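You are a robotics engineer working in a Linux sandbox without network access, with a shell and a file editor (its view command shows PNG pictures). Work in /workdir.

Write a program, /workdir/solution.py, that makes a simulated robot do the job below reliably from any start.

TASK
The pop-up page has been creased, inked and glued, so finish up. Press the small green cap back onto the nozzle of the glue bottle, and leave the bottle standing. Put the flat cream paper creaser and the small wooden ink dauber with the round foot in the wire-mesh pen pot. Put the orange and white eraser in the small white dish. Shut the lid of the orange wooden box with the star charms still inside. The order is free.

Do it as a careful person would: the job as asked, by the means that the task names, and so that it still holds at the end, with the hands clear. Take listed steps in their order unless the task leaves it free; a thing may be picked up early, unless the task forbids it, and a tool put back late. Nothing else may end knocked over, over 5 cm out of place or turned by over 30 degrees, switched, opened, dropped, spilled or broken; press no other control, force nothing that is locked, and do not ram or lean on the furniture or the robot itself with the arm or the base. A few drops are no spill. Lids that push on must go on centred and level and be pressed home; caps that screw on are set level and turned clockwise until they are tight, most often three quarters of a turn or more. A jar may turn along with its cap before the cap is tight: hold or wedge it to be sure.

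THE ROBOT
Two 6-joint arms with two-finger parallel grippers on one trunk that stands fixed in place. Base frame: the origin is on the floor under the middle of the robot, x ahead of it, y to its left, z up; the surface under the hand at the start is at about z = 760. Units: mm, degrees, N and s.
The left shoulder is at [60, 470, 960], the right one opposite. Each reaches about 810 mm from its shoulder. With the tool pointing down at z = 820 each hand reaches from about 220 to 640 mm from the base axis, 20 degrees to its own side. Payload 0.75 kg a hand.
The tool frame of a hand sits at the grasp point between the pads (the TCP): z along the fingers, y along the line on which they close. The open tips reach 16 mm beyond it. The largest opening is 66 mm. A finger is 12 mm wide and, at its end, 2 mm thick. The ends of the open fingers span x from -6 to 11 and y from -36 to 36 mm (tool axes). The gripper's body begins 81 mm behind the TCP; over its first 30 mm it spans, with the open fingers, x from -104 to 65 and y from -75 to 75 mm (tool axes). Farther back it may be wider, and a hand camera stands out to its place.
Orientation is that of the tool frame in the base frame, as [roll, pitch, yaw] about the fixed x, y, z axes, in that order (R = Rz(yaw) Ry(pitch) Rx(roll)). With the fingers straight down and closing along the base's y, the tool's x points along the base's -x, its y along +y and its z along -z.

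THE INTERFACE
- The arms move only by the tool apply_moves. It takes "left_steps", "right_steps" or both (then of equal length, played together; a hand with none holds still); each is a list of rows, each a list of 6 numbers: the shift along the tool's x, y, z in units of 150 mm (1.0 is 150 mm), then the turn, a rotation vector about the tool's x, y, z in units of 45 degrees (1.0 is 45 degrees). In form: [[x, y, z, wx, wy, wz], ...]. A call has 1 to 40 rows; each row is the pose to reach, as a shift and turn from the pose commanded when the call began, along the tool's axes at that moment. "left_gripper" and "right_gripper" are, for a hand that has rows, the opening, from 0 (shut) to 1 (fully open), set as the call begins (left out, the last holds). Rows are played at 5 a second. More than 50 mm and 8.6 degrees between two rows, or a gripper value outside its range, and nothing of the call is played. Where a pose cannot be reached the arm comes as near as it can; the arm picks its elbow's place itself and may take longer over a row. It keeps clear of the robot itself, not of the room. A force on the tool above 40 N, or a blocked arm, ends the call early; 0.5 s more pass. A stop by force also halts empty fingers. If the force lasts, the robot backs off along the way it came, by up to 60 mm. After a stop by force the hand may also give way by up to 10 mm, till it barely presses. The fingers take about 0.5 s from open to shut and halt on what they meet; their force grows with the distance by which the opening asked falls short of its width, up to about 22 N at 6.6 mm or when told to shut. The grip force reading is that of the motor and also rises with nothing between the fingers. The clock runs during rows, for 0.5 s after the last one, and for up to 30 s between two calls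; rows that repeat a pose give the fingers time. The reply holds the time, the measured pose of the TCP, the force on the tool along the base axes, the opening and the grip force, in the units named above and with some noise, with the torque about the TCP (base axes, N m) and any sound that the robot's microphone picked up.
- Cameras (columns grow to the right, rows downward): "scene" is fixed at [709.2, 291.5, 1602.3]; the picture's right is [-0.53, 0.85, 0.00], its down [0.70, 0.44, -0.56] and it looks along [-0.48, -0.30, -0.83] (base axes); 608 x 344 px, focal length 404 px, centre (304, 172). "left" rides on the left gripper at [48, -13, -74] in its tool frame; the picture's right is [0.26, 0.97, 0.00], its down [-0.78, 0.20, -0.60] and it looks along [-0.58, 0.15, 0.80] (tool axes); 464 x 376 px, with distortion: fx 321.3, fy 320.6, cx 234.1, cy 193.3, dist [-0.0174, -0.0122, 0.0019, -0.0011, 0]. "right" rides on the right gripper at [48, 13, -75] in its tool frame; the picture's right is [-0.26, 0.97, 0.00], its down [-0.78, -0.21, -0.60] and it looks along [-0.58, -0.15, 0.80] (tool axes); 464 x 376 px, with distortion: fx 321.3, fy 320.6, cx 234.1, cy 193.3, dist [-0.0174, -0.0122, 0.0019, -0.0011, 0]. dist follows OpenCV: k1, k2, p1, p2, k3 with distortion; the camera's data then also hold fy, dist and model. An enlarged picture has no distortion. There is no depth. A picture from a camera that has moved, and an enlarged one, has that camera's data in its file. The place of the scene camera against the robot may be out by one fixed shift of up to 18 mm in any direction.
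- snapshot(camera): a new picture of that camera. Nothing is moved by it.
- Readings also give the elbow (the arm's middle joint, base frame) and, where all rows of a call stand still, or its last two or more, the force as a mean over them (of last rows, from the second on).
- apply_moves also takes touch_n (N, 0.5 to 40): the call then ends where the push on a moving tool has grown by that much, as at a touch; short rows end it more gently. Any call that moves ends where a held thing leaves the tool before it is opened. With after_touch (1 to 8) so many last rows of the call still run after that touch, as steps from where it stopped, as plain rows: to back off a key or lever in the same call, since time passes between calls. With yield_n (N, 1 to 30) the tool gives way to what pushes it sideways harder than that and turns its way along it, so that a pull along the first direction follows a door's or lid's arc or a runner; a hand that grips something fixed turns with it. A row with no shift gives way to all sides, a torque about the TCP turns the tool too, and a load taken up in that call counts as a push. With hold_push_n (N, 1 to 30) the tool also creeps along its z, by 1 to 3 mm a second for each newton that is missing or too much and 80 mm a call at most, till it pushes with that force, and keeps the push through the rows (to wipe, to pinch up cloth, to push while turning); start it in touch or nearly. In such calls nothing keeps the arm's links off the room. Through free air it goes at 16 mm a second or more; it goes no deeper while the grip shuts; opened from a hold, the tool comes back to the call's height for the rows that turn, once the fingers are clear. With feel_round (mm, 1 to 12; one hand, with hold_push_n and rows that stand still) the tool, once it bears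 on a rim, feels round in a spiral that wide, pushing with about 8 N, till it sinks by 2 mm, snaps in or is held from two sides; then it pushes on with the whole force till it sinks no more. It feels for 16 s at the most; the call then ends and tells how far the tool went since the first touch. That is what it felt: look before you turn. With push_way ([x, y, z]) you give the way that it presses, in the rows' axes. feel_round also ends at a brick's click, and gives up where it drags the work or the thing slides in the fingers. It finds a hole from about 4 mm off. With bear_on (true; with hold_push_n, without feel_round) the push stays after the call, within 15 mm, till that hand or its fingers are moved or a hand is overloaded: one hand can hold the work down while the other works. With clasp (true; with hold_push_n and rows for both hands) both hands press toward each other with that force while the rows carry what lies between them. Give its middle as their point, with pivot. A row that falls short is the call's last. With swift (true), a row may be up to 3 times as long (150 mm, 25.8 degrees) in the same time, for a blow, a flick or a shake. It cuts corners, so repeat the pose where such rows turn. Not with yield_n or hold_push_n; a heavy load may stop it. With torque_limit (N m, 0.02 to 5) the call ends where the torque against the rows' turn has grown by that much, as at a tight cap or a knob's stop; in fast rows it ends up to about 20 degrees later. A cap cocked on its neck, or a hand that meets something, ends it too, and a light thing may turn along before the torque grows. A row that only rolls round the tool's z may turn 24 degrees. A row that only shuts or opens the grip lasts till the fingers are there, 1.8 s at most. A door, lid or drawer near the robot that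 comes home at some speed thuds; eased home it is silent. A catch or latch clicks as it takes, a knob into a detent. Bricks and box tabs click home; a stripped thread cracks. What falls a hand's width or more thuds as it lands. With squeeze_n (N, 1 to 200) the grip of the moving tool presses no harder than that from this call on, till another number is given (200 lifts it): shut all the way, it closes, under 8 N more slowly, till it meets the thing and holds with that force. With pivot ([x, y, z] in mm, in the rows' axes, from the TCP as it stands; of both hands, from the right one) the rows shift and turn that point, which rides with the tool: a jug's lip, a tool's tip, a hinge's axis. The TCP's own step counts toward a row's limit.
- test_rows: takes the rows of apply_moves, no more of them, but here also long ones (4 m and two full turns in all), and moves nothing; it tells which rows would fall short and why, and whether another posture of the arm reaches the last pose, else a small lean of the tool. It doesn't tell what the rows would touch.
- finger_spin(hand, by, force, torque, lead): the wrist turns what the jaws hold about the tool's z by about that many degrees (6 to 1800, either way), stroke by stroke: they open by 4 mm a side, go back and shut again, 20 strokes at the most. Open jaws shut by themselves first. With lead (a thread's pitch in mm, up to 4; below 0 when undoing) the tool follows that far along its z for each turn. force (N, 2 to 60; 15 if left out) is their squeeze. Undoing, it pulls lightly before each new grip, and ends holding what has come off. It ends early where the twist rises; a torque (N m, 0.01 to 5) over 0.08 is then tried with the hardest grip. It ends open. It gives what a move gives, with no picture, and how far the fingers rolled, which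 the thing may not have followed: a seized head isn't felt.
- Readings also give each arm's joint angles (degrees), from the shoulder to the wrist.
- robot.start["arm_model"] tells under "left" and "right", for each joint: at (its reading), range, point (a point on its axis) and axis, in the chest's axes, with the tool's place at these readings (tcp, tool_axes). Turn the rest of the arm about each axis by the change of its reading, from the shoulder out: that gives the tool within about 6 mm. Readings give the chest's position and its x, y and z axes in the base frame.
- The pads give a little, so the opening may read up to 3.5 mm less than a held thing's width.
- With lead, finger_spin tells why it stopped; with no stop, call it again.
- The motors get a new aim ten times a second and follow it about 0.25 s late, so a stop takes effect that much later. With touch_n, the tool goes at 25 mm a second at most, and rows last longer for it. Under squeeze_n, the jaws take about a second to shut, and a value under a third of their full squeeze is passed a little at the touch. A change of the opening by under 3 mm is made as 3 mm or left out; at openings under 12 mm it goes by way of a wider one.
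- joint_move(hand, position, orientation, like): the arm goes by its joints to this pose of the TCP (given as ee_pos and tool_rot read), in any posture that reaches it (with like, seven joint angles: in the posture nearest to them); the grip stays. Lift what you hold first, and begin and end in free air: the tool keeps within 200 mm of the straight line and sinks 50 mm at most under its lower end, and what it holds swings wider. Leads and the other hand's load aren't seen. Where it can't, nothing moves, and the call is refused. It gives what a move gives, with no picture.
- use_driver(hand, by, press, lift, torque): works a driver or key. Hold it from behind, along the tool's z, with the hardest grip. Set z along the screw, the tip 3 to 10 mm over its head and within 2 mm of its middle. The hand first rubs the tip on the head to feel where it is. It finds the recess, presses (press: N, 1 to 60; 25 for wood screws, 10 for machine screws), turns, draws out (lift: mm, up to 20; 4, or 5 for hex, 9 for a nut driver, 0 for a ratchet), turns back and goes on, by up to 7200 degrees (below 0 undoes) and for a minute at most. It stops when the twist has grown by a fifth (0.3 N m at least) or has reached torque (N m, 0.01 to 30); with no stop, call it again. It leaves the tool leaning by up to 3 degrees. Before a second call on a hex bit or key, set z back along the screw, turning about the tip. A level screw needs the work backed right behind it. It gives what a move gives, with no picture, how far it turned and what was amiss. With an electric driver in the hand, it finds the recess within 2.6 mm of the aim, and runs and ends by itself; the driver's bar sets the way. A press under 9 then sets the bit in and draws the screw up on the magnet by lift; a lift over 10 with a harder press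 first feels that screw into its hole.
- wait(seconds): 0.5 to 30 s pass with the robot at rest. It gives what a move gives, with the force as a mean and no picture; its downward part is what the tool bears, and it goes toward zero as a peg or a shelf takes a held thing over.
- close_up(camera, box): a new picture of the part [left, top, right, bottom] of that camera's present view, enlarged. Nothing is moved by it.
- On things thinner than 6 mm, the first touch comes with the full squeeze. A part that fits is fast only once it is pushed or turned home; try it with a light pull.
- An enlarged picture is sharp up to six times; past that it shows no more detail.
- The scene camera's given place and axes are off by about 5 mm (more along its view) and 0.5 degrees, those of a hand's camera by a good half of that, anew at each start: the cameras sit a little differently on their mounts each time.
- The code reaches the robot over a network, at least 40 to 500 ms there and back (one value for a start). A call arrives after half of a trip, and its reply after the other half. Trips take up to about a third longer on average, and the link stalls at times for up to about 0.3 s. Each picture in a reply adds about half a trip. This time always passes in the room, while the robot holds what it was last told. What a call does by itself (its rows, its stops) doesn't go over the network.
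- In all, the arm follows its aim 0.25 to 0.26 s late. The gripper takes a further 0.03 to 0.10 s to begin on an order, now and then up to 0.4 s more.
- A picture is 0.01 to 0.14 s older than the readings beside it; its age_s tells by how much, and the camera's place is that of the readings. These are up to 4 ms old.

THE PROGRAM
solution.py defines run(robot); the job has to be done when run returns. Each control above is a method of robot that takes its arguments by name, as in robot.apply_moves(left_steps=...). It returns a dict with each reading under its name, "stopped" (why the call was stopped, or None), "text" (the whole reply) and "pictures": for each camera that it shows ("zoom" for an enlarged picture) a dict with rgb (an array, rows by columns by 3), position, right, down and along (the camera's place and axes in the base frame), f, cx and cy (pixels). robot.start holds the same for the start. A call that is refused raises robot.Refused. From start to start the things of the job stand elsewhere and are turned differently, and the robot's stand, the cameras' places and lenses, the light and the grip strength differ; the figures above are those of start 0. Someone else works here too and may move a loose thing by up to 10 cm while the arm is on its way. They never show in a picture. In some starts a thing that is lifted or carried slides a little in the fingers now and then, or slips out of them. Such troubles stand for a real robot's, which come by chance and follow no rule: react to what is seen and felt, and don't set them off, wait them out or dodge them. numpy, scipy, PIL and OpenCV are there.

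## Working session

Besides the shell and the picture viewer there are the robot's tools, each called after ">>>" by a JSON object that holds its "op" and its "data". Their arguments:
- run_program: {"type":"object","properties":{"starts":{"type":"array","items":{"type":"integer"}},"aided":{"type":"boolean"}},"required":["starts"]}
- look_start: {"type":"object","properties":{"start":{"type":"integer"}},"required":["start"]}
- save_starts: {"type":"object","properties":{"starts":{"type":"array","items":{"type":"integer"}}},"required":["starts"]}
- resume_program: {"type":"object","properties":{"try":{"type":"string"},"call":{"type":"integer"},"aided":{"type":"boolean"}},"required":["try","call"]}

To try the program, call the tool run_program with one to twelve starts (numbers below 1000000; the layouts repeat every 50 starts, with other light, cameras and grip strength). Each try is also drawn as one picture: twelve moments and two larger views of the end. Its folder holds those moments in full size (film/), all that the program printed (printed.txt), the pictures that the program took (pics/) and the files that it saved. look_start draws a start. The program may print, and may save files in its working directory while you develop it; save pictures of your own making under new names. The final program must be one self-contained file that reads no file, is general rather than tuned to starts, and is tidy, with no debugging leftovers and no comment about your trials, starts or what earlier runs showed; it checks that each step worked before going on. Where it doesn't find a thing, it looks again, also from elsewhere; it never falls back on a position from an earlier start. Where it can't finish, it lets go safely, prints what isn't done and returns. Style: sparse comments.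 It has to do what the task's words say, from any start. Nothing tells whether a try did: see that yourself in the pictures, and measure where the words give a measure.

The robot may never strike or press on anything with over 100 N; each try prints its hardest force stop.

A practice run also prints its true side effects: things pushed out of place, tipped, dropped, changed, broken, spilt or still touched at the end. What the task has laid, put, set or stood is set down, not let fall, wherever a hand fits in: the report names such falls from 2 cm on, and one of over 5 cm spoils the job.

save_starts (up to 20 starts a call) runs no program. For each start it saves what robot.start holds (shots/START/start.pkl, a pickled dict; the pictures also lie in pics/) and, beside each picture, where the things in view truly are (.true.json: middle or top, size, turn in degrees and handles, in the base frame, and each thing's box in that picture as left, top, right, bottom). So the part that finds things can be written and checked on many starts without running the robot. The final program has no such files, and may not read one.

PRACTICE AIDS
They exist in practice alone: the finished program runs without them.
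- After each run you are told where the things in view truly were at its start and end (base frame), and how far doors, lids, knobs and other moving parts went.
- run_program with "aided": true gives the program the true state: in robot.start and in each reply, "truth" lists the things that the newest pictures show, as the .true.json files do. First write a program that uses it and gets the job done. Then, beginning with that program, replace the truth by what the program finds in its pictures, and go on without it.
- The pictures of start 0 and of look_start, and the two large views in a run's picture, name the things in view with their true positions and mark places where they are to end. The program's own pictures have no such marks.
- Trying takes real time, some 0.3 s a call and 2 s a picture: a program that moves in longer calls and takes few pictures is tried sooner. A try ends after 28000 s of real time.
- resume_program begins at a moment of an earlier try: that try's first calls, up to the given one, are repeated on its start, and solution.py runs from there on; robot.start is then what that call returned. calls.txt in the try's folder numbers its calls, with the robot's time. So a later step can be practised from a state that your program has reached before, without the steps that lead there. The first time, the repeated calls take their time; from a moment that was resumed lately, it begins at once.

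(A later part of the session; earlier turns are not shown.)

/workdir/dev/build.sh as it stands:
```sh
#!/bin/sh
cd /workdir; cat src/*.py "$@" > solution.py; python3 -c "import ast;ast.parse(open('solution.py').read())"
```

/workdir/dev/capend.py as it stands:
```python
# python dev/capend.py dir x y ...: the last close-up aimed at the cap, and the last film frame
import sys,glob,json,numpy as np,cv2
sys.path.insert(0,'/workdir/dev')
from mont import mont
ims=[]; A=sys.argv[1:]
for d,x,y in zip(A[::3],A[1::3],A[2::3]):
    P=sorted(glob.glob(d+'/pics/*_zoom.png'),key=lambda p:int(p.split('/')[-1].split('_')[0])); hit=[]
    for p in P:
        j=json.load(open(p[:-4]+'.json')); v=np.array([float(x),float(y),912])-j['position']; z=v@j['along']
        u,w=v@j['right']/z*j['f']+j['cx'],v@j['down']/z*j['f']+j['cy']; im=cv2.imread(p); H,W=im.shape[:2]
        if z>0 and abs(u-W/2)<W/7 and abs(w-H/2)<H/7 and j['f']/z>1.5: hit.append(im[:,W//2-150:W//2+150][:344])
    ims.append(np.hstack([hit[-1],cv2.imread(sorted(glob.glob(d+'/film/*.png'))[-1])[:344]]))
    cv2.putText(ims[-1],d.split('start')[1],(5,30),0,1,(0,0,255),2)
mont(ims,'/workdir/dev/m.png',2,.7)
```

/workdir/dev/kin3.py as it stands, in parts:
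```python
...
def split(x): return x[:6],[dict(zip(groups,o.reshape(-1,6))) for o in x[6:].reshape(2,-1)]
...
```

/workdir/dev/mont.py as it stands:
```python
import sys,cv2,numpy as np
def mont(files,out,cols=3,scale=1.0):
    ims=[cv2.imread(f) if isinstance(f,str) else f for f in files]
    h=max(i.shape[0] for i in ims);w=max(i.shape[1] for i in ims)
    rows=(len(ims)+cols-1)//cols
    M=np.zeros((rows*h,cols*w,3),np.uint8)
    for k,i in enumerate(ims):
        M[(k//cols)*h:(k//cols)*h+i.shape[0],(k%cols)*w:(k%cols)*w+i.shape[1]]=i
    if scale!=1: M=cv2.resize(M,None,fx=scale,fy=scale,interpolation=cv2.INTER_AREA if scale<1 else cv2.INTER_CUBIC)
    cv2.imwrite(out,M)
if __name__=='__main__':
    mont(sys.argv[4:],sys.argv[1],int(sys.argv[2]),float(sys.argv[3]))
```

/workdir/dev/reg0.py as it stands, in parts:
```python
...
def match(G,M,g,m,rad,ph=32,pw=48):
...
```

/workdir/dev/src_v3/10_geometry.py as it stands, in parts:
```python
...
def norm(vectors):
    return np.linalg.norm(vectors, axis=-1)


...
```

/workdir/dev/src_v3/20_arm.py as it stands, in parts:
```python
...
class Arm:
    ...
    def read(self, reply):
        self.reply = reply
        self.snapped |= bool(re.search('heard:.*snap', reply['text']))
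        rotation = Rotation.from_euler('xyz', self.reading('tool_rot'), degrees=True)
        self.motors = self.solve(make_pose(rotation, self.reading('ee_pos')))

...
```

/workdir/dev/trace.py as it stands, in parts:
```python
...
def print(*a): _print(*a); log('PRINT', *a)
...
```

>>> {"op": "run_program", "data": {"starts": [503,525,538], "aided": true}}

```text
start 503: the program ran to its end; ended at 780 s after 541 calls; force stops 1, the hardest at 52 N; side effects: none; picture: runs/051_start503/film.png
truly, at the start (base frame, mm): eraser middle [325.0, -208.0, 766.0], turned -87.0 degrees; trinket dish middle [296.0, -10.0, 773.0], turned -8.0 degrees; glue bottle middle [421.0, -92.0, 845.0], turned 106.0 degrees; ink dauber middle [460.0, 303.0, 795.0], turned -68.0 degrees; pen pot middle [432.0, 69.0, 809.0], turned 109.0 degrees; trinket box lid middle [480.0, -230.0, 821.0], turned to 110.0 degrees (shut 0.0, open 110.0); bone folder middle [324.0, 316.0, 763.0], turned -134.0 degrees; star charm middle [422.0, -202.0, 765.0], turned -81.0 degrees; wooden trinket box middle [430.0, -230.0, 774.0], turned -90.0 degrees; star charm middle [439.0, -231.0, 765.0], turned -61.0 degrees; star charm middle [423.0, -260.0, 765.0], turned -41.0 degrees; kelp sticker middle [543.0, -154.0, 774.0], its own corners [[529.0, -125.0, 774.0], [529.0, -182.0, 774.0], [557.0, -182.0, 774.0], [557.0, -125.0, 774.0]], 100% lying open; sailing boat chipboard shape middle [548.0, 33.0, 775.0], turned -90.0 degrees; fair winds sticker middle [576.0, -154.0, 774.0], its own corners [[564.0, -125.0, 774.0], [564.0, -182.0, 774.0], [588.0, -182.0, 774.0], [588.0, -125.0, 774.0]], 100% lying open; seahorse chipboard shape middle [560.0, 99.0, 775.0], turned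 -90.0 degrees; starfish sticker middle [571.0, -92.0, 774.0], its own corners [[551.0, -66.0, 774.0], [551.0, -118.0, 774.0], [601.0, -118.0, 774.0], [601.0, -66.0, 774.0]], 100% lying open
truly, at the end (base frame, mm): eraser middle [295.0, -10.0, 771.0], turned 69.0 degrees; trinket dish middle [296.0, -10.0, 773.0], turned -8.0 degrees; glue bottle middle [421.0, -92.0, 845.0], turned 106.0 degrees; ink dauber middle [454.0, 64.0, 800.0], turned 123.0 degrees; pen pot middle [433.0, 69.0, 809.0], turned 109.0 degrees; trinket box lid middle [429.0, -230.0, 791.0], turned to -0.0 degrees (shut 0.0, open 110.0); bone folder middle [441.0, 69.0, 827.0], turned 8.0 degrees; wooden trinket box middle [430.0, -230.0, 774.0], turned -90.0 degrees
truly, parts that move: trinket box lid turns from 0 (shut) to 110 (open) degrees: 110 at the start, -0 to 110 on the way, -0 at the end; journal cover turns from 0 (shut) to 190 (open) degrees: -0 at the start, -0 to -0 on the way, -0 at the end; first journal insert turns from 0 (shut) to 180 (open) degrees: -0 at the start, -0 to -0 on the way, -0 at the end; second journal insert turns from 0 (shut) to 175 (open) degrees: -0 at the start, -0 to -0 on the way, -0 at the end; third journal insert turns from 0 (shut) to 160 (open) degrees: -0 at the start, -0 to -0 on the way, -0 at the end; stapler arm turns from 0 (shut) to 7 (open) degrees: -0 at the start, -0 to -0 on the way, -0 at the end
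Setback: the dish seems to have been moved.
Setback: the pot seems to have been moved.
Setback: the creaser slipped out of the fingers.
Setback: the pot seems to have been moved.
All done.

start 525: the program ran to its end; ended at 1069 s after 579 calls; force stops 1, the hardest at 53 N; side effects: none; picture: runs/051_start525/film.png
truly, at the start (base frame, mm): eraser middle [309.0, -230.0, 766.0], turned 104.0 degrees; trinket dish middle [267.0, -74.0, 773.0], turned 0.0 degrees; glue bottle middle [476.0, -112.0, 845.0], turned -171.0 degrees; ink dauber middle [468.0, 247.0, 795.0], turned 142.0 degrees; pen pot middle [434.0, 142.0, 809.0], turned 51.0 degrees; trinket box lid middle [480.0, -230.0, 821.0], turned to 110.0 degrees (shut 0.0, open 110.0); bone folder middle [292.0, 280.0, 763.0], turned -147.0 degrees; glue cap middle [450.0, -30.0, 771.0], turned -90.0 degrees; star charm middle [422.0, -202.0, 765.0], turned -81.0 degrees; wooden trinket box middle [430.0, -230.0, 774.0], turned -90.0 degrees; star charm middle [439.0, -231.0, 765.0], turned -61.0 degrees; star charm middle [423.0, -260.0, 765.0], turned -41.0 degrees; sailing boat chipboard shape middle [548.0, 33.0, 775.0], turned -90.0 degrees; kelp chipboard shape middle [550.0, -11.0, 775.0], turned -90.0 degrees; kelp sticker middle [543.0, -154.0, 774.0], its own corners [[529.0, -125.0, 774.0], [529.0, -182.0, 774.0], [557.0, -182.0, 774.0], [557.0, -125.0, 774.0]], 100% lying open; seahorse chipboard shape middle [560.0, 99.0, 775.0], turned -90.0 degrees
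truly, at the end (base frame, mm): eraser middle [267.0, -74.0, 771.0], turned 4.0 degrees; trinket dish middle [267.0, -74.0, 773.0], turned 0.0 degrees; glue bottle middle [476.0, -112.0, 845.0], turned -171.0 degrees; ink dauber middle [453.0, 132.0, 800.0], turned -48.0 degrees; pen pot middle [434.0, 142.0, 809.0], turned 51.0 degrees; trinket box lid middle [429.0, -230.0, 791.0], turned to -0.0 degrees (shut 0.0, open 110.0); bone folder middle [443.0, 144.0, 827.0], turned -10.0 degrees; wooden trinket box middle [430.0, -230.0, 774.0], turned -90.0 degrees
truly, parts that move: trinket box lid turns from 0 (shut) to 110 (open) degrees: 110 at the start, -0 to 110 on the way, -0 at the end; journal cover turns from 0 (shut) to 190 (open) degrees: -0 at the start, -0 to -0 on the way, -0 at the end; first journal insert turns from 0 (shut) to 180 (open) degrees: -0 at the start, -0 to -0 on the way, -0 at the end; second journal insert turns from 0 (shut) to 175 (open) degrees: -0 at the start, -0 to -0 on the way, -0 at the end; third journal insert turns from 0 (shut) to 160 (open) degrees: -0 at the start, -0 to -0 on the way, -0 at the end; stapler arm turns from 0 (shut) to 7 (open) degrees: -0 at the start, -0 to -0 on the way, -0 at the end
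Setback: the dish seems to have been moved.
Setback: the hand came down beside its aim.
Setback: the pot seems to have been moved.
Setback: the fingers missed the creaser.
Setback: the creaser slipped out of the fingers.
Setback: the pot seems to have been moved.
All done.

start 538: the program ran to its end; ended at 733 s after 488 calls; force stops 0; side effects: none; picture: runs/051_start538/film.png
truly, at the start (base frame, mm): eraser middle [350.0, -150.0, 766.0], turned -68.0 degrees; trinket dish middle [324.0, -45.0, 773.0], turned 0.0 degrees; glue bottle middle [417.0, -137.0, 845.0], turned 79.0 degrees; ink dauber middle [460.0, 288.0, 795.0], turned -147.0 degrees; pen pot middle [453.0, 35.0, 809.0], turned 93.0 degrees; trinket box lid middle [480.0, -230.0, 821.0], turned to 110.0 degrees (shut 0.0, open 110.0); bone folder middle [359.0, 144.0, 763.0], turned 78.0 degrees; wooden trinket box middle [430.0, -230.0, 774.0], turned -90.0 degrees; star charm middle [423.0, -260.0, 765.0], turned -41.0 degrees; glue cap middle [450.0, -30.0, 771.0], turned -90.0 degrees; star charm middle [422.0, -202.0, 765.0], turned -81.0 degrees; star charm middle [439.0, -231.0, 765.0], turned -61.0 degrees; seahorse chipboard shape middle [560.0, 99.0, 775.0], turned -90.0 degrees; sailing boat chipboard shape middle [548.0, 33.0, 775.0], turned -90.0 degrees; lighthouse chipboard shape middle [562.0, 70.0, 775.0], turned -90.0 degrees; kelp chipboard shape middle [550.0, -11.0, 775.0], turned -90.0 degrees
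truly, at the end (base frame, mm): eraser middle [324.0, -44.0, 771.0], turned -3.0 degrees; trinket dish middle [324.0, -45.0, 773.0], turned 0.0 degrees; glue bottle middle [417.0, -137.0, 845.0], turned 79.0 degrees; ink dauber middle [474.0, 38.0, 800.0], turned -178.0 degrees; pen pot middle [453.0, 35.0, 809.0], turned 93.0 degrees; trinket box lid middle [430.0, -230.0, 791.0], turned to -0.0 degrees (shut 0.0, open 110.0); bone folder middle [461.0, 34.0, 827.0], turned -13.0 degrees; glue cap middle [417.0, -137.0, 922.0], turned 176.0 degrees; wooden trinket box middle [430.0, -230.0, 774.0], turned -90.0 degrees
truly, parts that move: trinket box lid turns from 0 (shut) to 110 (open) degrees: 110 at the start, -0 to 110 on the way, -0 at the end; journal cover turns from 0 (shut) to 190 (open) degrees: -0 at the start, -0 to -0 on the way, -0 at the end; first journal insert turns from 0 (shut) to 180 (open) degrees: -0 at the start, -0 to -0 on the way, -0 at the end; second journal insert turns from 0 (shut) to 175 (open) degrees: -0 at the start, -0 to -0 on the way, -0 at the end; third journal insert turns from 0 (shut) to 160 (open) degrees: -0 at the start, -0 to -0 on the way, -0 at the end; stapler arm turns from 0 (shut) to 7 (open) degrees: -0 at the start, -0 to -0 on the way, -0 at the end
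Setback: the dish seems to have been moved.
Setback: the pot seems to have been moved.
Setback: the pot seems to have been moved.
All done.
```

```bash
cd /workdir; grep -h ASIDE runs/051_*/trace.txt | cut -c1-200; for s in 503 525; do echo == $s; grep -E -A4 -B3 'passed its limit' runs/051_start$s/trace.txt | cut -c1-200; echo ...; grep -E -B5 'PRINT Setback: the (creaser slipped|fingers missed|hand came)' runs/051_start$s/trace.txt | cut -c1-200; done
```

```text
ASIDE eraser [341.2 -80.6 767. ] y49 t0 gaps {'bottle': 25, 'creaser': 25, 'box': 25, 'dish': 25, 'pot': 25, 'dauber': 25, 'cap': 25}
ASIDE cap [374.6   0.8 771.1] y48 t0 gaps {'bottle': 25, 'creaser': 25, 'box': 25, 'dish': 25, 'pot': 25, 'dauber': 25, 'eraser': 25}
ASIDE dauber [347.2  63.  793. ] y169 t0 gaps {'bottle': 25, 'creaser': 25, 'box': 25, 'dish': 24, 'pot': 25, 'eraser': 25, 'cap': 25}
ASIDE creaser [320.5 105.5 764.5] y-155 t0 gaps {'bottle': 25, 'box': 25, 'dish': 25, 'pot': 25, 'dauber': 25, 'eraser': 25, 'cap': 25}
ASIDE eraser [330.7  -0.5 767. ] y-30 t0 gaps {'bottle': 25, 'creaser': 25, 'box': 25, 'dish': 25, 'pot': 25, 'dauber': 25, 'cap': 25}
ASIDE cap [329.9  -0.4 771.1] y-10 t0 gaps {'bottle': 25, 'creaser': 25, 'box': 25, 'dish': 25, 'pot': 25, 'dauber': 25, 'eraser': 25}
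ASIDE dauber [329.9  -0.1 793. ] y13 t0 gaps {'bottle': 25, 'creaser': 25, 'box': 25, 'dish': 25, 'pot': 25, 'eraser': 25, 'cap': 25}
ASIDE eraser [316.9  38.2 767. ] y-11 t0 gaps {'bottle': 25, 'creaser': 25, 'box': 25, 'dish': 25, 'pot': 25, 'dauber': 25, 'cap': 25}
ASIDE cap [326.   28.5 771.1] y-22 t0 gaps {'bottle': 25, 'creaser': 25, 'box': 25, 'dish': 25, 'pot': 25, 'dauber': 25, 'eraser': 25}
ASIDE dauber [316.4  37.4 793. ] y-100 t0 gaps {'bottle': 25, 'creaser': 25, 'box': 25, 'dish': 25, 'pot': 25, 'eraser': 25, 'cap': 25}
ASIDE creaser [341.8  87.  764.5] y-132 t0 gaps {'bottle': 25, 'box': 25, 'dish': 25, 'pot': 25, 'dauber': 25, 'eraser': 25, 'cap': 25}
== 503
   track creaser True [ 0.4 -0.2  0. ] fit 0.64/0.83 call 485 [283.8 106.6 763.5] y173 t0 true [291.0, 104.0, 763.0] y171.0 t0 @485
   approach [-133.1  -13.2   -0.1    0.6] cost 0.3 q [-69. -53. 103.  20.  34. 102.] tilt 13
   MOVED bone folder [291.0, 104.0, 763.0] @494 [295.0, 112.0, 763.0] t0 @495
   call 495 apply_moves stopped in row 1 (left hand): the force on the tool passed its limit at 52 N (the readings are from after the stop); the commanded pose is now the measured one []
#496 grip 0 t721 left tip [251.6 116.3 761.9] F [-2.1  3.4 -0.2] w 18.9
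#498 picked t725 left tip [236.4 113.1 960.4] F [ 0.2 -0.2  5.5] w 18.9
   include 0 [0. 0. 0.]
   track pot True [0.  0.6 0. ] fit 0.48/0.55 call 502 [424.9  74.8 809. ] y0 t0 true [432.0, 69.0, 809.0] y109.0 t0 @502
...
   track creaser True [ 0. -0.  0.] fit 0.60/0.78 call 430 [321.2 106.3 764.5] y-154 t0 true [329.0, 103.0, 763.0] y-156.0 t0 @430
   approach [19.7 20.9  0.   0.6] cost 0.9 q [ 72. -23.  46. -19.  54.  56.] tilt 21
#440 grip 0 t620 right tip [295.1  92.6 762.4] F [0.4 7.8 6.5] w 18.7
   call 441 apply_moves stopped in row 12 (right hand): the held thing left the tool; the commanded pose is now the measured one []
#441 STOP t624 right tip [274.9  81.5 911.8] F [-0.5  1.8  0.7] w 0.0
PRINT Setback: the creaser slipped out of the fingers.
== 525
   include 28 [ 0.  -0.1 -0.1]
   track creaser True [0.2 0.2 0. ] fit 0.74/0.83 call 532 [335.9 335.6 763.5] y-146 t0 true [335.0, 340.0, 763.0] y-146.0 t0 @532
   approach [101.7  23.3   0.    0.7] cost 0.9 q [ -50.  -63.  128.   48.   32. -126.] tilt 23
   call 538 apply_moves stopped in row 1 (left hand): the force on the tool passed its limit at 53 N (the readings are from after the stop); the commanded pose is now the measured one []
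#539 grip 0 t995 left tip [300.3 312.2 763.2] F [-0.9  1.9  1.2] w 19.0
#541 picked t1000 left tip [282.6 301.4 957.6] F [ 0.7 -0.9  6.1] w 18.9
   include 19 [ 0.1  0.  -0.1]
   track pot True [-0.1 -0.2  0. ] fit 0.48/0.57 call 545 [433.8 136.7 809. ] y0 t0 true [434.0, 142.0, 809.0] y51.0 t0 @545
...
   include 0 [0. 0. 0.]
   track bottle True [0.1 0.  0. ] fit 0.41/0.40 call 269 [ 473.8 -118.7  845. ] y0 t0 true [476.0, -112.0, 845.0] y-171.0 t0 @269
   slid [ 0.3 -0.1 -1.8 -0.  -0.  -0. ] fit 0.35>0.48 call 271 [ 472.7 -117.2  951.2] y30 t0 true [474.0, -112.0, 951.0] y-59.0 t1 @271
   approach [29.9] cost 0.2 q [ 43. -46.  55.  -7.  72.  35.] tilt 12
   sink to 921.0 [ 474.8 -120.2  930. ] F [-3.9 -2.9 11.3]
PRINT Setback: the hand came down beside its aim.
--
   track creaser True [0.4 0.4 0. ] fit 0.68/0.79 call 422 [291.5 275.4 763.5] y-147 t0 true [292.0, 280.0, 763.0] y-147.0 t0 @422
   approach [-126.1  -14.6   -0.1    0.6] cost 0.4 q [-58. -63. 123.  28.  32.  65.] tilt 15
   MOVED bone folder [292.0, 280.0, 763.0] @423 [342.0, 345.0, 763.0] t0 @424
#430 grip 0 t771 left tip [264.  256.5 761.9] F [-0.9  2.7  3.6] w 0.0
#431 grip 40 t773 left tip [263.6 256.5 762.1] F [-0.4  1.5 -0.6] w 40.0
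PRINT Setback: the fingers missed the creaser.
--
   track creaser True [-0.2  0.2  0. ] fit 0.74/0.85 call 476 [341.9 341.  763.5] y-147 t0 true [342.0, 345.0, 763.0] y-146.0 t0 @476
   approach [94.9 22.7  0.   0.7] cost 0.8 q [ -47.  -63.  128.   49.   30. -123.] tilt 23
#485 grip 0 t886 left tip [309.5 320.4 763.1] F [-4.1  0.3 12.7] w 18.9
   call 486 apply_moves stopped in row 5 (left hand): the held thing left the tool; the commanded pose is now the measured one []
#486 STOP t888 left tip [293.5 308.9 815.5] F [-2.7  4.2 -0.7] w 0.0
PRINT Setback: the creaser slipped out of the fingers.
```

```bash
cd /workdir; cat > dev/picks.py <<'E'
import glob,re,collections,sys
import numpy as np
rows=[]
for f in sorted(glob.glob('runs/0*/trace.txt')):
    run=int(f[5:8])
    if run<int(sys.argv[1]) or run==24: continue
    L=open(f).read().split('\n'); name=None; cur=None
    for i,l in enumerate(L):
        m=re.match(r'\s+track (\w+) ',l)
        if m: name=m[1]
        m=re.match(r'\s+approach \[(.*?)\] cost .* q \[(.*?)\] tilt (\d+)',l)
        if m: app=([float(x) for x in m[1].split()],[float(x) for x in m[2].split()],int(m[3]))
        m=re.match(r'#(\d+) grip 0 t(\d+) (\w+) tip \[(.*?)\] F \[(.*?)\] w ([\d.]+)',l)
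        if m and float(m[6])>3:
            cur=dict(run=f[5:-10],name=name,app=app,z=float(m[4].split()[2]),F=float(m[5].split()[2]),w=float(m[6]),t=int(m[2]),slip=None,stop='limit at' in L[i-1]); rows.append(cur)
        m=re.match(r'#(\d+) STOP t(\d+) \w+ tip \[(.*?)\] .* w ([\d.]+)',l)
        if m and cur and float(m[4])<2.5: cur['slip']=(int(m[2])-cur['t'],float(m[3].split()[2]))
C=collections.Counter((r['name'],bool(r['slip'])) for r in rows); print(sorted(C.items()))
for r in rows:
    if r['slip'] or r['stop']: print(r['run'],r['name'],r['app'],'z',r['z'],'F',r['F'],'w',r['w'],'slip',r['slip'],'STOP'*r['stop'])
c=[r for r in rows if r['name']=='creaser']
print('creaser (tilt,z,along,slip):',' '.join('%d/%.1f/%.1f%s'%(r['app'][2],r['z']-760,r['app'][0][3],'*'*bool(r['slip'])) for r in sorted(c,key=lambda r:r['app'][2])))
E
python3 dev/picks.py 21; grep -h slipped runs/03[0-2]_*/printed.txt runs/037_*/printed.txt runs/04[347]_*/printed.txt
```

```text
[(('cap', False), 76), (('creaser', False), 77), (('creaser', True), 4), (('dauber', False), 79), (('dauber', True), 3), (('eraser', False), 77)]
022_start21 dauber ([-46.7, 4.1, -0.0, 1.0], [-29.0, -50.0, 82.0, -2.0, 54.0, 19.0], 4) z 817.1 F -0.5 w 21.2 slip (8, 1008.3) 
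023_start21 creaser ([139.3, -35.6, -0.0, 0.0], [-11.0, -56.0, 122.0, -72.0, 36.0, -40.0], 36) z 764.0 F 1.9 w 37.0 slip None STOP
023_start21 creaser ([-137.1, -1.3, -1.0, 0.9], [-45.0, -49.0, 94.0, 2.0, 45.0, 40.0], 2) z 760.0 F 10.8 w 19.0 slip (3, 864.1) 
026_start65 dauber ([-81.1, 7.2, -0.1, 1.0], [-21.0, -63.0, 104.0, -9.0, 44.0, 66.0], 7) z 816.3 F 0.2 w 21.4 slip (14, 1003.7) 
026_start68 eraser ([180.0, 36.0, 0.0, 0.5], [31.0, -57.0, 125.0, 103.0, 24.0, -141.0], 36) z 764.8 F -0.2 w 20.7 slip None STOP
036_start217 dauber ([-129.3, 1.9, 0.0, 0.9], [-23.0, -48.0, 79.0, -2.0, 60.0, 107.0], 2) z 813.9 F 7.5 w 21.9 slip (2, 884.6) 
042_start77 creaser ([-81.8, -22.7, 0.0, 0.7], [-31.0, -27.0, 55.0, -21.0, 74.0, -55.0], 23) z 762.6 F 11.0 w 18.8 slip (3, 864.4) 
051_start503 creaser ([19.7, 20.9, 0.0, 0.6], [72.0, -23.0, 46.0, -19.0, 54.0, 56.0], 21) z 762.4 F 6.5 w 18.7 slip (4, 911.8) 
051_start503 creaser ([-133.1, -13.2, -0.1, 0.6], [-69.0, -53.0, 103.0, 20.0, 34.0, 102.0], 13) z 761.9 F -0.2 w 18.9 slip None STOP
051_start525 creaser ([94.9, 22.7, 0.0, 0.7], [-47.0, -63.0, 128.0, 49.0, 30.0, -123.0], 23) z 763.1 F 12.7 w 18.9 slip (2, 815.5) 
051_start525 creaser ([101.7, 23.3, 0.0, 0.7], [-50.0, -63.0, 128.0, 48.0, 32.0, -126.0], 23) z 763.2 F 1.2 w 19.0 slip None STOP
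creaser (tilt,z,along,slip): 2/0.0/0.9* 2/0.1/0.7 3/0.9/0.8 3/1.8/0.8 3/0.3/0.7 4/0.6/0.6 5/-0.2/0.8 5/0.7/0.7 5/0.1/0.9 6/1.0/0.7 6/1.2/0.9 10/1.1/0.1 11/1.4/0.7 12/2.0/0.7 12/1.4/0.6 13/1.4/0.8 13/1.9/0.6 14/1.7/0.6 14/2.2/0.6 15/1.4/0.8 15/2.0/0.9 15/1.4/1.0 15/1.8/0.7 16/2.5/0.9 16/1.9/0.7 16/1.8/0.8 18/1.2/1.0 18/2.0/0.7 19/2.4/0.7 20/2.3/0.7 20/1.5/0.6 20/2.6/0.5 21/3.0/0.9 21/2.1/0.6 21/2.4/0.6* 22/1.7/0.6 22/2.9/0.7 22/1.6/0.9 23/1.9/0.8 23/2.3/0.9 23/2.5/0.8 23/3.5/1.0 23/2.6/0.7* 23/2.2/0.6 23/3.1/0.7* 23/3.2/0.7 24/3.3/0.8 24/2.9/1.0 24/2.2/0.6 25/3.0/1.0 25/3.2/0.6 25/2.8/0.6 25/3.4/0.8 25/3.1/0.6 25/3.1/0.7 25/2.4/0.8 25/2.9/0.9 25/2.6/0.8 25/3.2/0.9 25/3.1/0.7 26/3.4/0.9 26/3.4/0.8 26/2.7/0.6 26/4.2/0.6 27/2.9/0.7 27/2.5/0.7 27/3.2/0.8 27/2.8/0.7 28/3.5/0.7 28/2.7/0.1 28/4.2/0.6 29/3.6/1.0 29/2.8/0.8 30/3.3/0.8 32/3.0/0.6 33/3.3/0.9 33/3.8/1.0 33/4.4/1.0 34/2.7/0.7 36/4.0/0.0 37/4.7/1.0
Setback: the dauber slipped out of the fingers.
Setback: the creaser slipped out of the fingers.
```

```bash
cd /workdir; python3 - <<'E'
import glob,re,numpy as np
D={}
for f in sorted(glob.glob('runs/0*/trace.txt')):
    if int(f[5:8])<25: continue
    name=None
    for l in open(f):
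        m=re.match(r'plan (\w+)',l)
        if m: name=m[1]
        m=re.match(r'\s+slid \[(.*?)\]',l)
        if m:
            v=np.array(m[1].split(),float); D.setdefault(name,[]).append((np.linalg.norm(v[:3]),np.linalg.norm(v[3:])))
for k,v in D.items():
    v=np.array(v); print(k,len(v),'shift pct',np.percentile(v[:,0],[50,75,90,97,100]).round(1),'turn pct',np.percentile(v[:,1],[50,75,90,97,100]).round(1))
E
grep -E -A3 'slipped' runs/051_start5{03,25}/trace.txt runs/042_start77/trace.txt | grep -E 'reached|MOVED' | cut -c1-170; grep -E 'identify creaser' runs/051_start5{03,25}/trace.txt | cut -c1-170
```

```text
eraser 56 shift pct [1.4 2.1 3.  4.1 7.3] turn pct [ 0.   0.   3.7  6.7 10.5]
cap 60 shift pct [ 1.1  1.6  2.4  3.  12.3] turn pct [ 0.   0.   0.   0.  17.6]
dauber 59 shift pct [1.  1.8 2.6 4.7 5.9] turn pct [0.  0.  0.  0.5 2.1]
creaser 55 shift pct [ 1.8  3.5  5.4  7.7 11.4] turn pct [ 0.   2.8  4.3  8.  12.4]
runs/051_start503/trace.txt-reached creaser False true [291.0, 104.0, 763.0] y171.0 t0 @448 | true [432.0, 69.0, 809.0] y109.0 t0 @448
runs/051_start525/trace.txt-reached creaser False true [335.0, 340.0, 763.0] y-146.0 t0 @493 | true [434.0, 142.0, 809.0] y51.0 t0 @493
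runs/042_start77/trace.txt-reached creaser False true [429.0, 152.0, 763.0] y42.0 t0 @277 | true [448.0, 13.0, 809.0] y162.0 t0 @277
runs/051_start503/trace.txt:identify creaser True [312.7 316.6 763.5] y-133 t0 0.78  true [324.0, 316.0, 763.0] y-134.0 t0 @78
runs/051_start503/trace.txt:identify creaser True [282.1 107.  763.5] y172 t0 0.83  true [291.0, 104.0, 763.0] y171.0 t0 @476
runs/051_start525/trace.txt:identify creaser True [291.3 275.4 763.5] y-147 t0 0.79  true [292.0, 280.0, 763.0] y-147.0 t0 @80
runs/051_start525/trace.txt:identify creaser True [341.8 340.6 763.5] y-147 t0 0.85  true [342.0, 345.0, 763.0] y-146.0 t0 @467
runs/051_start525/trace.txt:identify creaser True [335.5 335.4 763.5] y-146 t0 0.83  true [335.0, 340.0, 763.0] y-146.0 t0 @523
```

```bash
cd /workdir; dev/build.sh; cp solution.py dev/final_v4.py; md5sum solution.py; grep -c -i -E 'truth|pickle|open\(|dev only|trace' solution.py
```

```text
2bc05f81acaf22b834391283eabaa245  solution.py
0
```

>>> {"op": "run_program", "data": {"starts": [603,608,615,622,636]}}

```text
start 603: the program ran to its end; ended at 454 s after 270 calls; force stops 0; side effects: none; picture: runs/052_start603/film.png
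truly, at the start (base frame, mm): eraser middle [325.0, -208.0, 766.0], turned -87.0 degrees; trinket dish middle [296.0, -10.0, 773.0], turned -8.0 degrees; glue bottle middle [421.0, -92.0, 845.0], turned 106.0 degrees; ink dauber middle [460.0, 303.0, 795.0], turned -68.0 degrees; pen pot middle [432.0, 69.0, 809.0], turned 109.0 degrees; trinket box lid middle [480.0, -230.0, 821.0], turned to 110.0 degrees (shut 0.0, open 110.0); bone folder middle [324.0, 316.0, 763.0], turned -134.0 degrees; seahorse chipboard shape middle [560.0, 99.0, 775.0], turned -90.0 degrees; sailing boat chipboard shape middle [548.0, 33.0, 775.0], turned -90.0 degrees; lighthouse chipboard shape middle [562.0, 70.0, 775.0], turned -90.0 degrees; star charm middle [422.0, -202.0, 765.0], turned -81.0 degrees; kelp chipboard shape middle [550.0, -11.0, 775.0], turned -90.0 degrees; wooden trinket box middle [430.0, -230.0, 774.0], turned -90.0 degrees; star charm middle [423.0, -260.0, 765.0], turned -41.0 degrees; star charm middle [439.0, -231.0, 765.0], turned -61.0 degrees; journal cover middle [668.0, 228.0, 827.0], turned to -0.0 degrees (shut 0.0, open 190.0)
truly, at the end (base frame, mm): eraser middle [297.0, -10.0, 771.0], turned 77.0 degrees; trinket dish middle [296.0, -10.0, 773.0], turned -8.0 degrees; glue bottle middle [421.0, -92.0, 845.0], turned 106.0 degrees; ink dauber middle [451.0, 60.0, 800.0], turned -168.0 degrees; pen pot middle [432.0, 69.0, 809.0], turned 109.0 degrees; trinket box lid middle [429.0, -230.0, 791.0], turned to -0.0 degrees (shut 0.0, open 110.0); bone folder middle [441.0, 71.0, 827.0], turned -14.0 degrees; wooden trinket box middle [429.0, -230.0, 774.0], turned -90.0 degrees
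truly, parts that move: trinket box lid turns from 0 (shut) to 110 (open) degrees: 110 at the start, -0 to 110 on the way, -0 at the end; journal cover turns from 0 (shut) to 190 (open) degrees: -0 at the start, -0 to -0 on the way, -0 at the end; first journal insert turns from 0 (shut) to 180 (open) degrees: -0 at the start, -0 to -0 on the way, -0 at the end; second journal insert turns from 0 (shut) to 175 (open) degrees: -0 at the start, -0 to -0 on the way, -0 at the end; third journal insert turns from 0 (shut) to 160 (open) degrees: -0 at the start, -0 to -0 on the way, -0 at the end; stapler arm turns from 0 (shut) to 7 (open) degrees: -0 at the start, -0 to -0 on the way, -0 at the end
All done.

start 608: the program ran to its end; ended at 488 s after 284 calls; force stops 0; side effects: none; picture: runs/052_start608/film.png
truly, at the start (base frame, mm): eraser middle [351.0, -230.0, 766.0], turned -131.0 degrees; trinket dish middle [277.0, -118.0, 773.0], turned 177.0 degrees; glue bottle middle [395.0, -119.0, 845.0], turned 29.0 degrees; ink dauber middle [391.0, 194.0, 795.0], turned 92.0 degrees; pen pot middle [431.0, -17.0, 809.0], turned -177.0 degrees; trinket box lid middle [480.0, -280.0, 821.0], turned to 110.0 degrees (shut 0.0, open 110.0); bone folder middle [309.0, 51.0, 763.0], turned 178.0 degrees; glue cap middle [450.0, -80.0, 771.0], turned -90.0 degrees; sailing boat chipboard shape middle [548.0, -17.0, 775.0], turned -90.0 degrees; seahorse chipboard shape middle [560.0, 49.0, 775.0], turned -90.0 degrees; lighthouse chipboard shape middle [562.0, 20.0, 775.0], turned -90.0 degrees; kelp chipboard shape middle [550.0, -61.0, 775.0], turned -90.0 degrees; star charm middle [422.0, -252.0, 765.0], turned -81.0 degrees;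 wooden trinket box middle [430.0, -280.0, 774.0], turned -90.0 degrees; star charm middle [423.0, -310.0, 765.0], turned -41.0 degrees; star charm middle [438.0, -281.0, 765.0], turned -61.0 degrees
truly, at the end (base frame, mm): eraser middle [277.0, -119.0, 772.0], turned -129.0 degrees; trinket dish middle [277.0, -118.0, 773.0], turned 177.0 degrees; glue bottle middle [395.0, -119.0, 845.0], turned 29.0 degrees; ink dauber middle [446.0, -32.0, 800.0], turned 43.0 degrees; pen pot middle [431.0, -16.0, 809.0], turned -178.0 degrees; trinket box lid middle [430.0, -280.0, 791.0], turned to -0.0 degrees (shut 0.0, open 110.0); bone folder middle [435.0, -24.0, 827.0], turned -43.0 degrees; wooden trinket box middle [430.0, -280.0, 774.0], turned -90.0 degrees; glue cap middle [395.0, -119.0, 922.0], turned -112.0 degrees
truly, parts that move: trinket box lid turns from 0 (shut) to 110 (open) degrees: 110 at the start, -0 to 110 on the way, -0 at the end; journal cover turns from 0 (shut) to 190 (open) degrees: -0 at the start, -0 to -0 on the way, -0 at the end; first journal insert turns from 0 (shut) to 180 (open) degrees: -0 at the start, -0 to -0 on the way, -0 at the end; second journal insert turns from 0 (shut) to 175 (open) degrees: -0 at the start, -0 to -0 on the way, -0 at the end; third journal insert turns from 0 (shut) to 160 (open) degrees: -0 at the start, -0 to -0 on the way, -0 at the end
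Setback: the way is not free.
All done.

start 615: the program ran to its end; ended at 430 s after 285 calls; force stops 0; side effects: none; picture: runs/052_start615/film.png
truly, at the start (base frame, mm): eraser middle [318.0, -80.0, 766.0], turned 130.0 degrees; trinket dish middle [295.0, 58.0, 773.0], turned 31.0 degrees; glue bottle middle [438.0, -81.0, 845.0], turned 76.0 degrees; ink dauber middle [409.0, 318.0, 795.0], turned -84.0 degrees; pen pot middle [453.0, 147.0, 809.0], turned 3.0 degrees; trinket box lid middle [480.0, -180.0, 821.0], turned to 110.0 degrees (shut 0.0, open 110.0); bone folder middle [302.0, 345.0, 763.0], turned -129.0 degrees; glue cap middle [450.0, 20.0, 771.0], turned -90.0 degrees; sailing boat chipboard shape middle [548.0, 83.0, 775.0], turned -90.0 degrees; star charm middle [422.0, -152.0, 765.0], turned -81.0 degrees; seahorse chipboard shape middle [560.0, 149.0, 775.0], turned -90.0 degrees; wooden trinket box middle [430.0, -180.0, 774.0], turned -90.0 degrees; lighthouse chipboard shape middle [562.0, 120.0, 775.0], turned -90.0 degrees; kelp chipboard shape middle [550.0, 39.0, 775.0], turned -90.0 degrees; star charm middle [439.0, -181.0, 765.0], turned -61.0 degrees; star charm middle [423.0, -210.0, 765.0], turned -41.0 degrees
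truly, at the end (base frame, mm): eraser middle [295.0, 58.0, 771.0], turned 57.0 degrees; trinket dish middle [295.0, 58.0, 773.0], turned 31.0 degrees; glue bottle middle [438.0, -81.0, 845.0], turned 76.0 degrees; ink dauber middle [451.0, 150.0, 799.0], turned -29.0 degrees; pen pot middle [453.0, 147.0, 809.0], turned 3.0 degrees; trinket box lid middle [429.0, -180.0, 791.0], turned to -0.0 degrees (shut 0.0, open 110.0); bone folder middle [449.0, 136.0, 829.0], turned -173.0 degrees
truly, parts that move: trinket box lid turns from 0 (shut) to 110 (open) degrees: 110 at the start, -0 to 110 on the way, -0 at the end; journal cover turns from 0 (shut) to 190 (open) degrees: -0 at the start, -0 to -0 on the way, -0 at the end; first journal insert turns from 0 (shut) to 180 (open) degrees: -0 at the start, -0 to -0 on the way, -0 at the end; second journal insert turns from 0 (shut) to 175 (open) degrees: -0 at the start, -0 to -0 on the way, -0 at the end; third journal insert turns from 0 (shut) to 160 (open) degrees: -0 at the start, -0 to -0 on the way, -0 at the end; stapler arm turns from 0 (shut) to 7 (open) degrees: -0 at the start, -0 to -0 on the way, -0 at the end
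All done.

start 622: the program ran to its end; ended at 456 s after 283 calls; force stops 0; side effects: none; picture: runs/052_start622/film.png
truly, at the start (base frame, mm): eraser middle [320.0, -58.0, 766.0], turned -4.0 degrees; trinket dish middle [332.0, 55.0, 773.0], turned -45.0 degrees; glue bottle middle [420.0, -79.0, 845.0], turned 27.0 degrees; ink dauber middle [457.0, 196.0, 795.0], turned -130.0 degrees; pen pot middle [455.0, 80.0, 809.0], turned -90.0 degrees; trinket box lid middle [480.0, -230.0, 821.0], turned to 110.0 degrees (shut 0.0, open 110.0); bone folder middle [347.0, 280.0, 763.0], turned -165.0 degrees; star charm middle [422.0, -202.0, 765.0], turned -81.0 degrees; wooden trinket box middle [430.0, -230.0, 774.0], turned -90.0 degrees; star charm middle [439.0, -231.0, 765.0], turned -61.0 degrees; star charm middle [423.0, -260.0, 765.0], turned -41.0 degrees; kelp sticker middle [543.0, -154.0, 774.0], its own corners [[529.0, -125.0, 774.0], [529.0, -182.0, 774.0], [557.0, -182.0, 774.0], [557.0, -125.0, 774.0]], 100% lying open; fair winds sticker middle [576.0, -154.0, 774.0], its own corners [[564.0, -125.0, 774.0], [564.0, -182.0, 774.0], [588.0, -182.0, 774.0], [588.0, -125.0, 774.0]], 100% lying open; starfish sticker middle [571.0, -92.0, 774.0], its own corners [[551.0, -66.0, 774.0], [551.0, -118.0, 774.0], [601.0, -118.0, 774.0], [601.0, -66.0, 774.0]], 100% lying open; kelp chipboard shape middle [550.0, -11.0, 775.0], turned -90.0 degrees; sailing boat chipboard shape middle [548.0, 33.0, 775.0], turned -90.0 degrees
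truly, at the end (base frame, mm): eraser middle [332.0, 55.0, 771.0], turned 24.0 degrees; trinket dish middle [332.0, 55.0, 773.0], turned -45.0 degrees; glue bottle middle [420.0, -79.0, 845.0], turned 27.0 degrees; ink dauber middle [477.0, 76.0, 800.0], turned 11.0 degrees; pen pot middle [455.0, 80.0, 809.0], turned -90.0 degrees; trinket box lid middle [429.0, -230.0, 791.0], turned to -0.0 degrees (shut 0.0, open 110.0); bone folder middle [462.0, 74.0, 826.0], turned -14.0 degrees; wooden trinket box middle [430.0, -230.0, 774.0], turned -90.0 degrees
truly, parts that move: trinket box lid turns from 0 (shut) to 110 (open) degrees: 110 at the start, -0 to 110 on the way, -0 at the end; journal cover turns from 0 (shut) to 190 (open) degrees: -0 at the start, -0 to -0 on the way, -0 at the end; first journal insert turns from 0 (shut) to 180 (open) degrees: -0 at the start, -0 to -0 on the way, -0 at the end; second journal insert turns from 0 (shut) to 175 (open) degrees: -0 at the start, -0 to -0 on the way, -0 at the end; third journal insert turns from 0 (shut) to 160 (open) degrees: -0 at the start, -0 to -0 on the way, -0 at the end; stapler arm turns from 0 (shut) to 7 (open) degrees: -0 at the start, -0 to -0 on the way, -0 at the end
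All done.

start 636: the program ran to its end; ended at 506 s after 273 calls; force stops 1, the hardest at 52 N; side effects: none; picture: runs/052_start636/film.png
truly, at the start (base frame, mm): eraser middle [291.0, -181.0, 766.0], turned -33.0 degrees; trinket dish middle [287.0, -46.0, 773.0], turned 78.0 degrees; glue bottle middle [423.0, -127.0, 845.0], turned 169.0 degrees; ink dauber middle [401.0, 267.0, 795.0], turned 116.0 degrees; pen pot middle [381.0, 140.0, 809.0], turned 97.0 degrees; trinket box lid middle [480.0, -230.0, 821.0], turned to 110.0 degrees (shut 0.0, open 110.0); bone folder middle [269.0, 137.0, 763.0], turned 64.0 degrees; star charm middle [422.0, -202.0, 765.0], turned -81.0 degrees; wooden trinket box middle [430.0, -230.0, 774.0], turned -90.0 degrees; star charm middle [439.0, -231.0, 765.0], turned -61.0 degrees; star charm middle [423.0, -260.0, 765.0], turned -41.0 degrees; glue cap middle [450.0, -30.0, 771.0], turned -90.0 degrees; sailing boat chipboard shape middle [548.0, 33.0, 775.0], turned -90.0 degrees; seahorse chipboard shape middle [560.0, 99.0, 775.0], turned -90.0 degrees; lighthouse chipboard shape middle [562.0, 70.0, 775.0], turned -90.0 degrees; kelp sticker middle [543.0, -154.0, 774.0], its own corners [[529.0, -125.0, 774.0], [529.0, -182.0, 774.0], [557.0, -182.0, 774.0], [557.0, -125.0, 774.0]], 100% lying open
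truly, at the end (base frame, mm): eraser middle [286.0, -47.0, 771.0], turned -24.0 degrees; trinket dish middle [287.0, -46.0, 773.0], turned 78.0 degrees; glue bottle middle [423.0, -127.0, 845.0], turned 169.0 degrees; ink dauber middle [390.0, 159.0, 799.0], turned -135.0 degrees; pen pot middle [382.0, 140.0, 809.0], turned 97.0 degrees; trinket box lid middle [429.0, -230.0, 791.0], turned to -0.0 degrees (shut 0.0, open 110.0); bone folder middle [385.0, 145.0, 827.0], turned 39.0 degrees; glue cap middle [423.0, -127.0, 922.0], turned 24.0 degrees; wooden trinket box middle [430.0, -230.0, 774.0], turned -90.0 degrees
truly, parts that move: trinket box lid turns from 0 (shut) to 110 (open) degrees: 110 at the start, -0 to 110 on the way, -0 at the end; journal cover turns from 0 (shut) to 190 (open) degrees: -0 at the start, -0 to -0 on the way, -0 at the end; first journal insert turns from 0 (shut) to 180 (open) degrees: -0 at the start, -0 to -0 on the way, -0 at the end; second journal insert turns from 0 (shut) to 175 (open) degrees: -0 at the start, -0 to -0 on the way, -0 at the end; third journal insert turns from 0 (shut) to 160 (open) degrees: -0 at the start, -0 to -0 on the way, -0 at the end; stapler arm turns from 0 (shut) to 7 (open) degrees: -0 at the start, -0 to -0 on the way, -0 at the end
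All done.
```

```bash
cd /workdir; python3 dev/capend.py runs/052_start603 421 -92 runs/052_start615 438 -81 runs/052_start622 420 -79; grep -n joint_move runs/052_start636/calls.txt; wc -l runs/052_start636/calls.txt
```

```text
1:1 0.9 s joint_move
2:2 2.0 s joint_move
249:249 465.5 s joint_move
273 runs/052_start636/calls.txt
```

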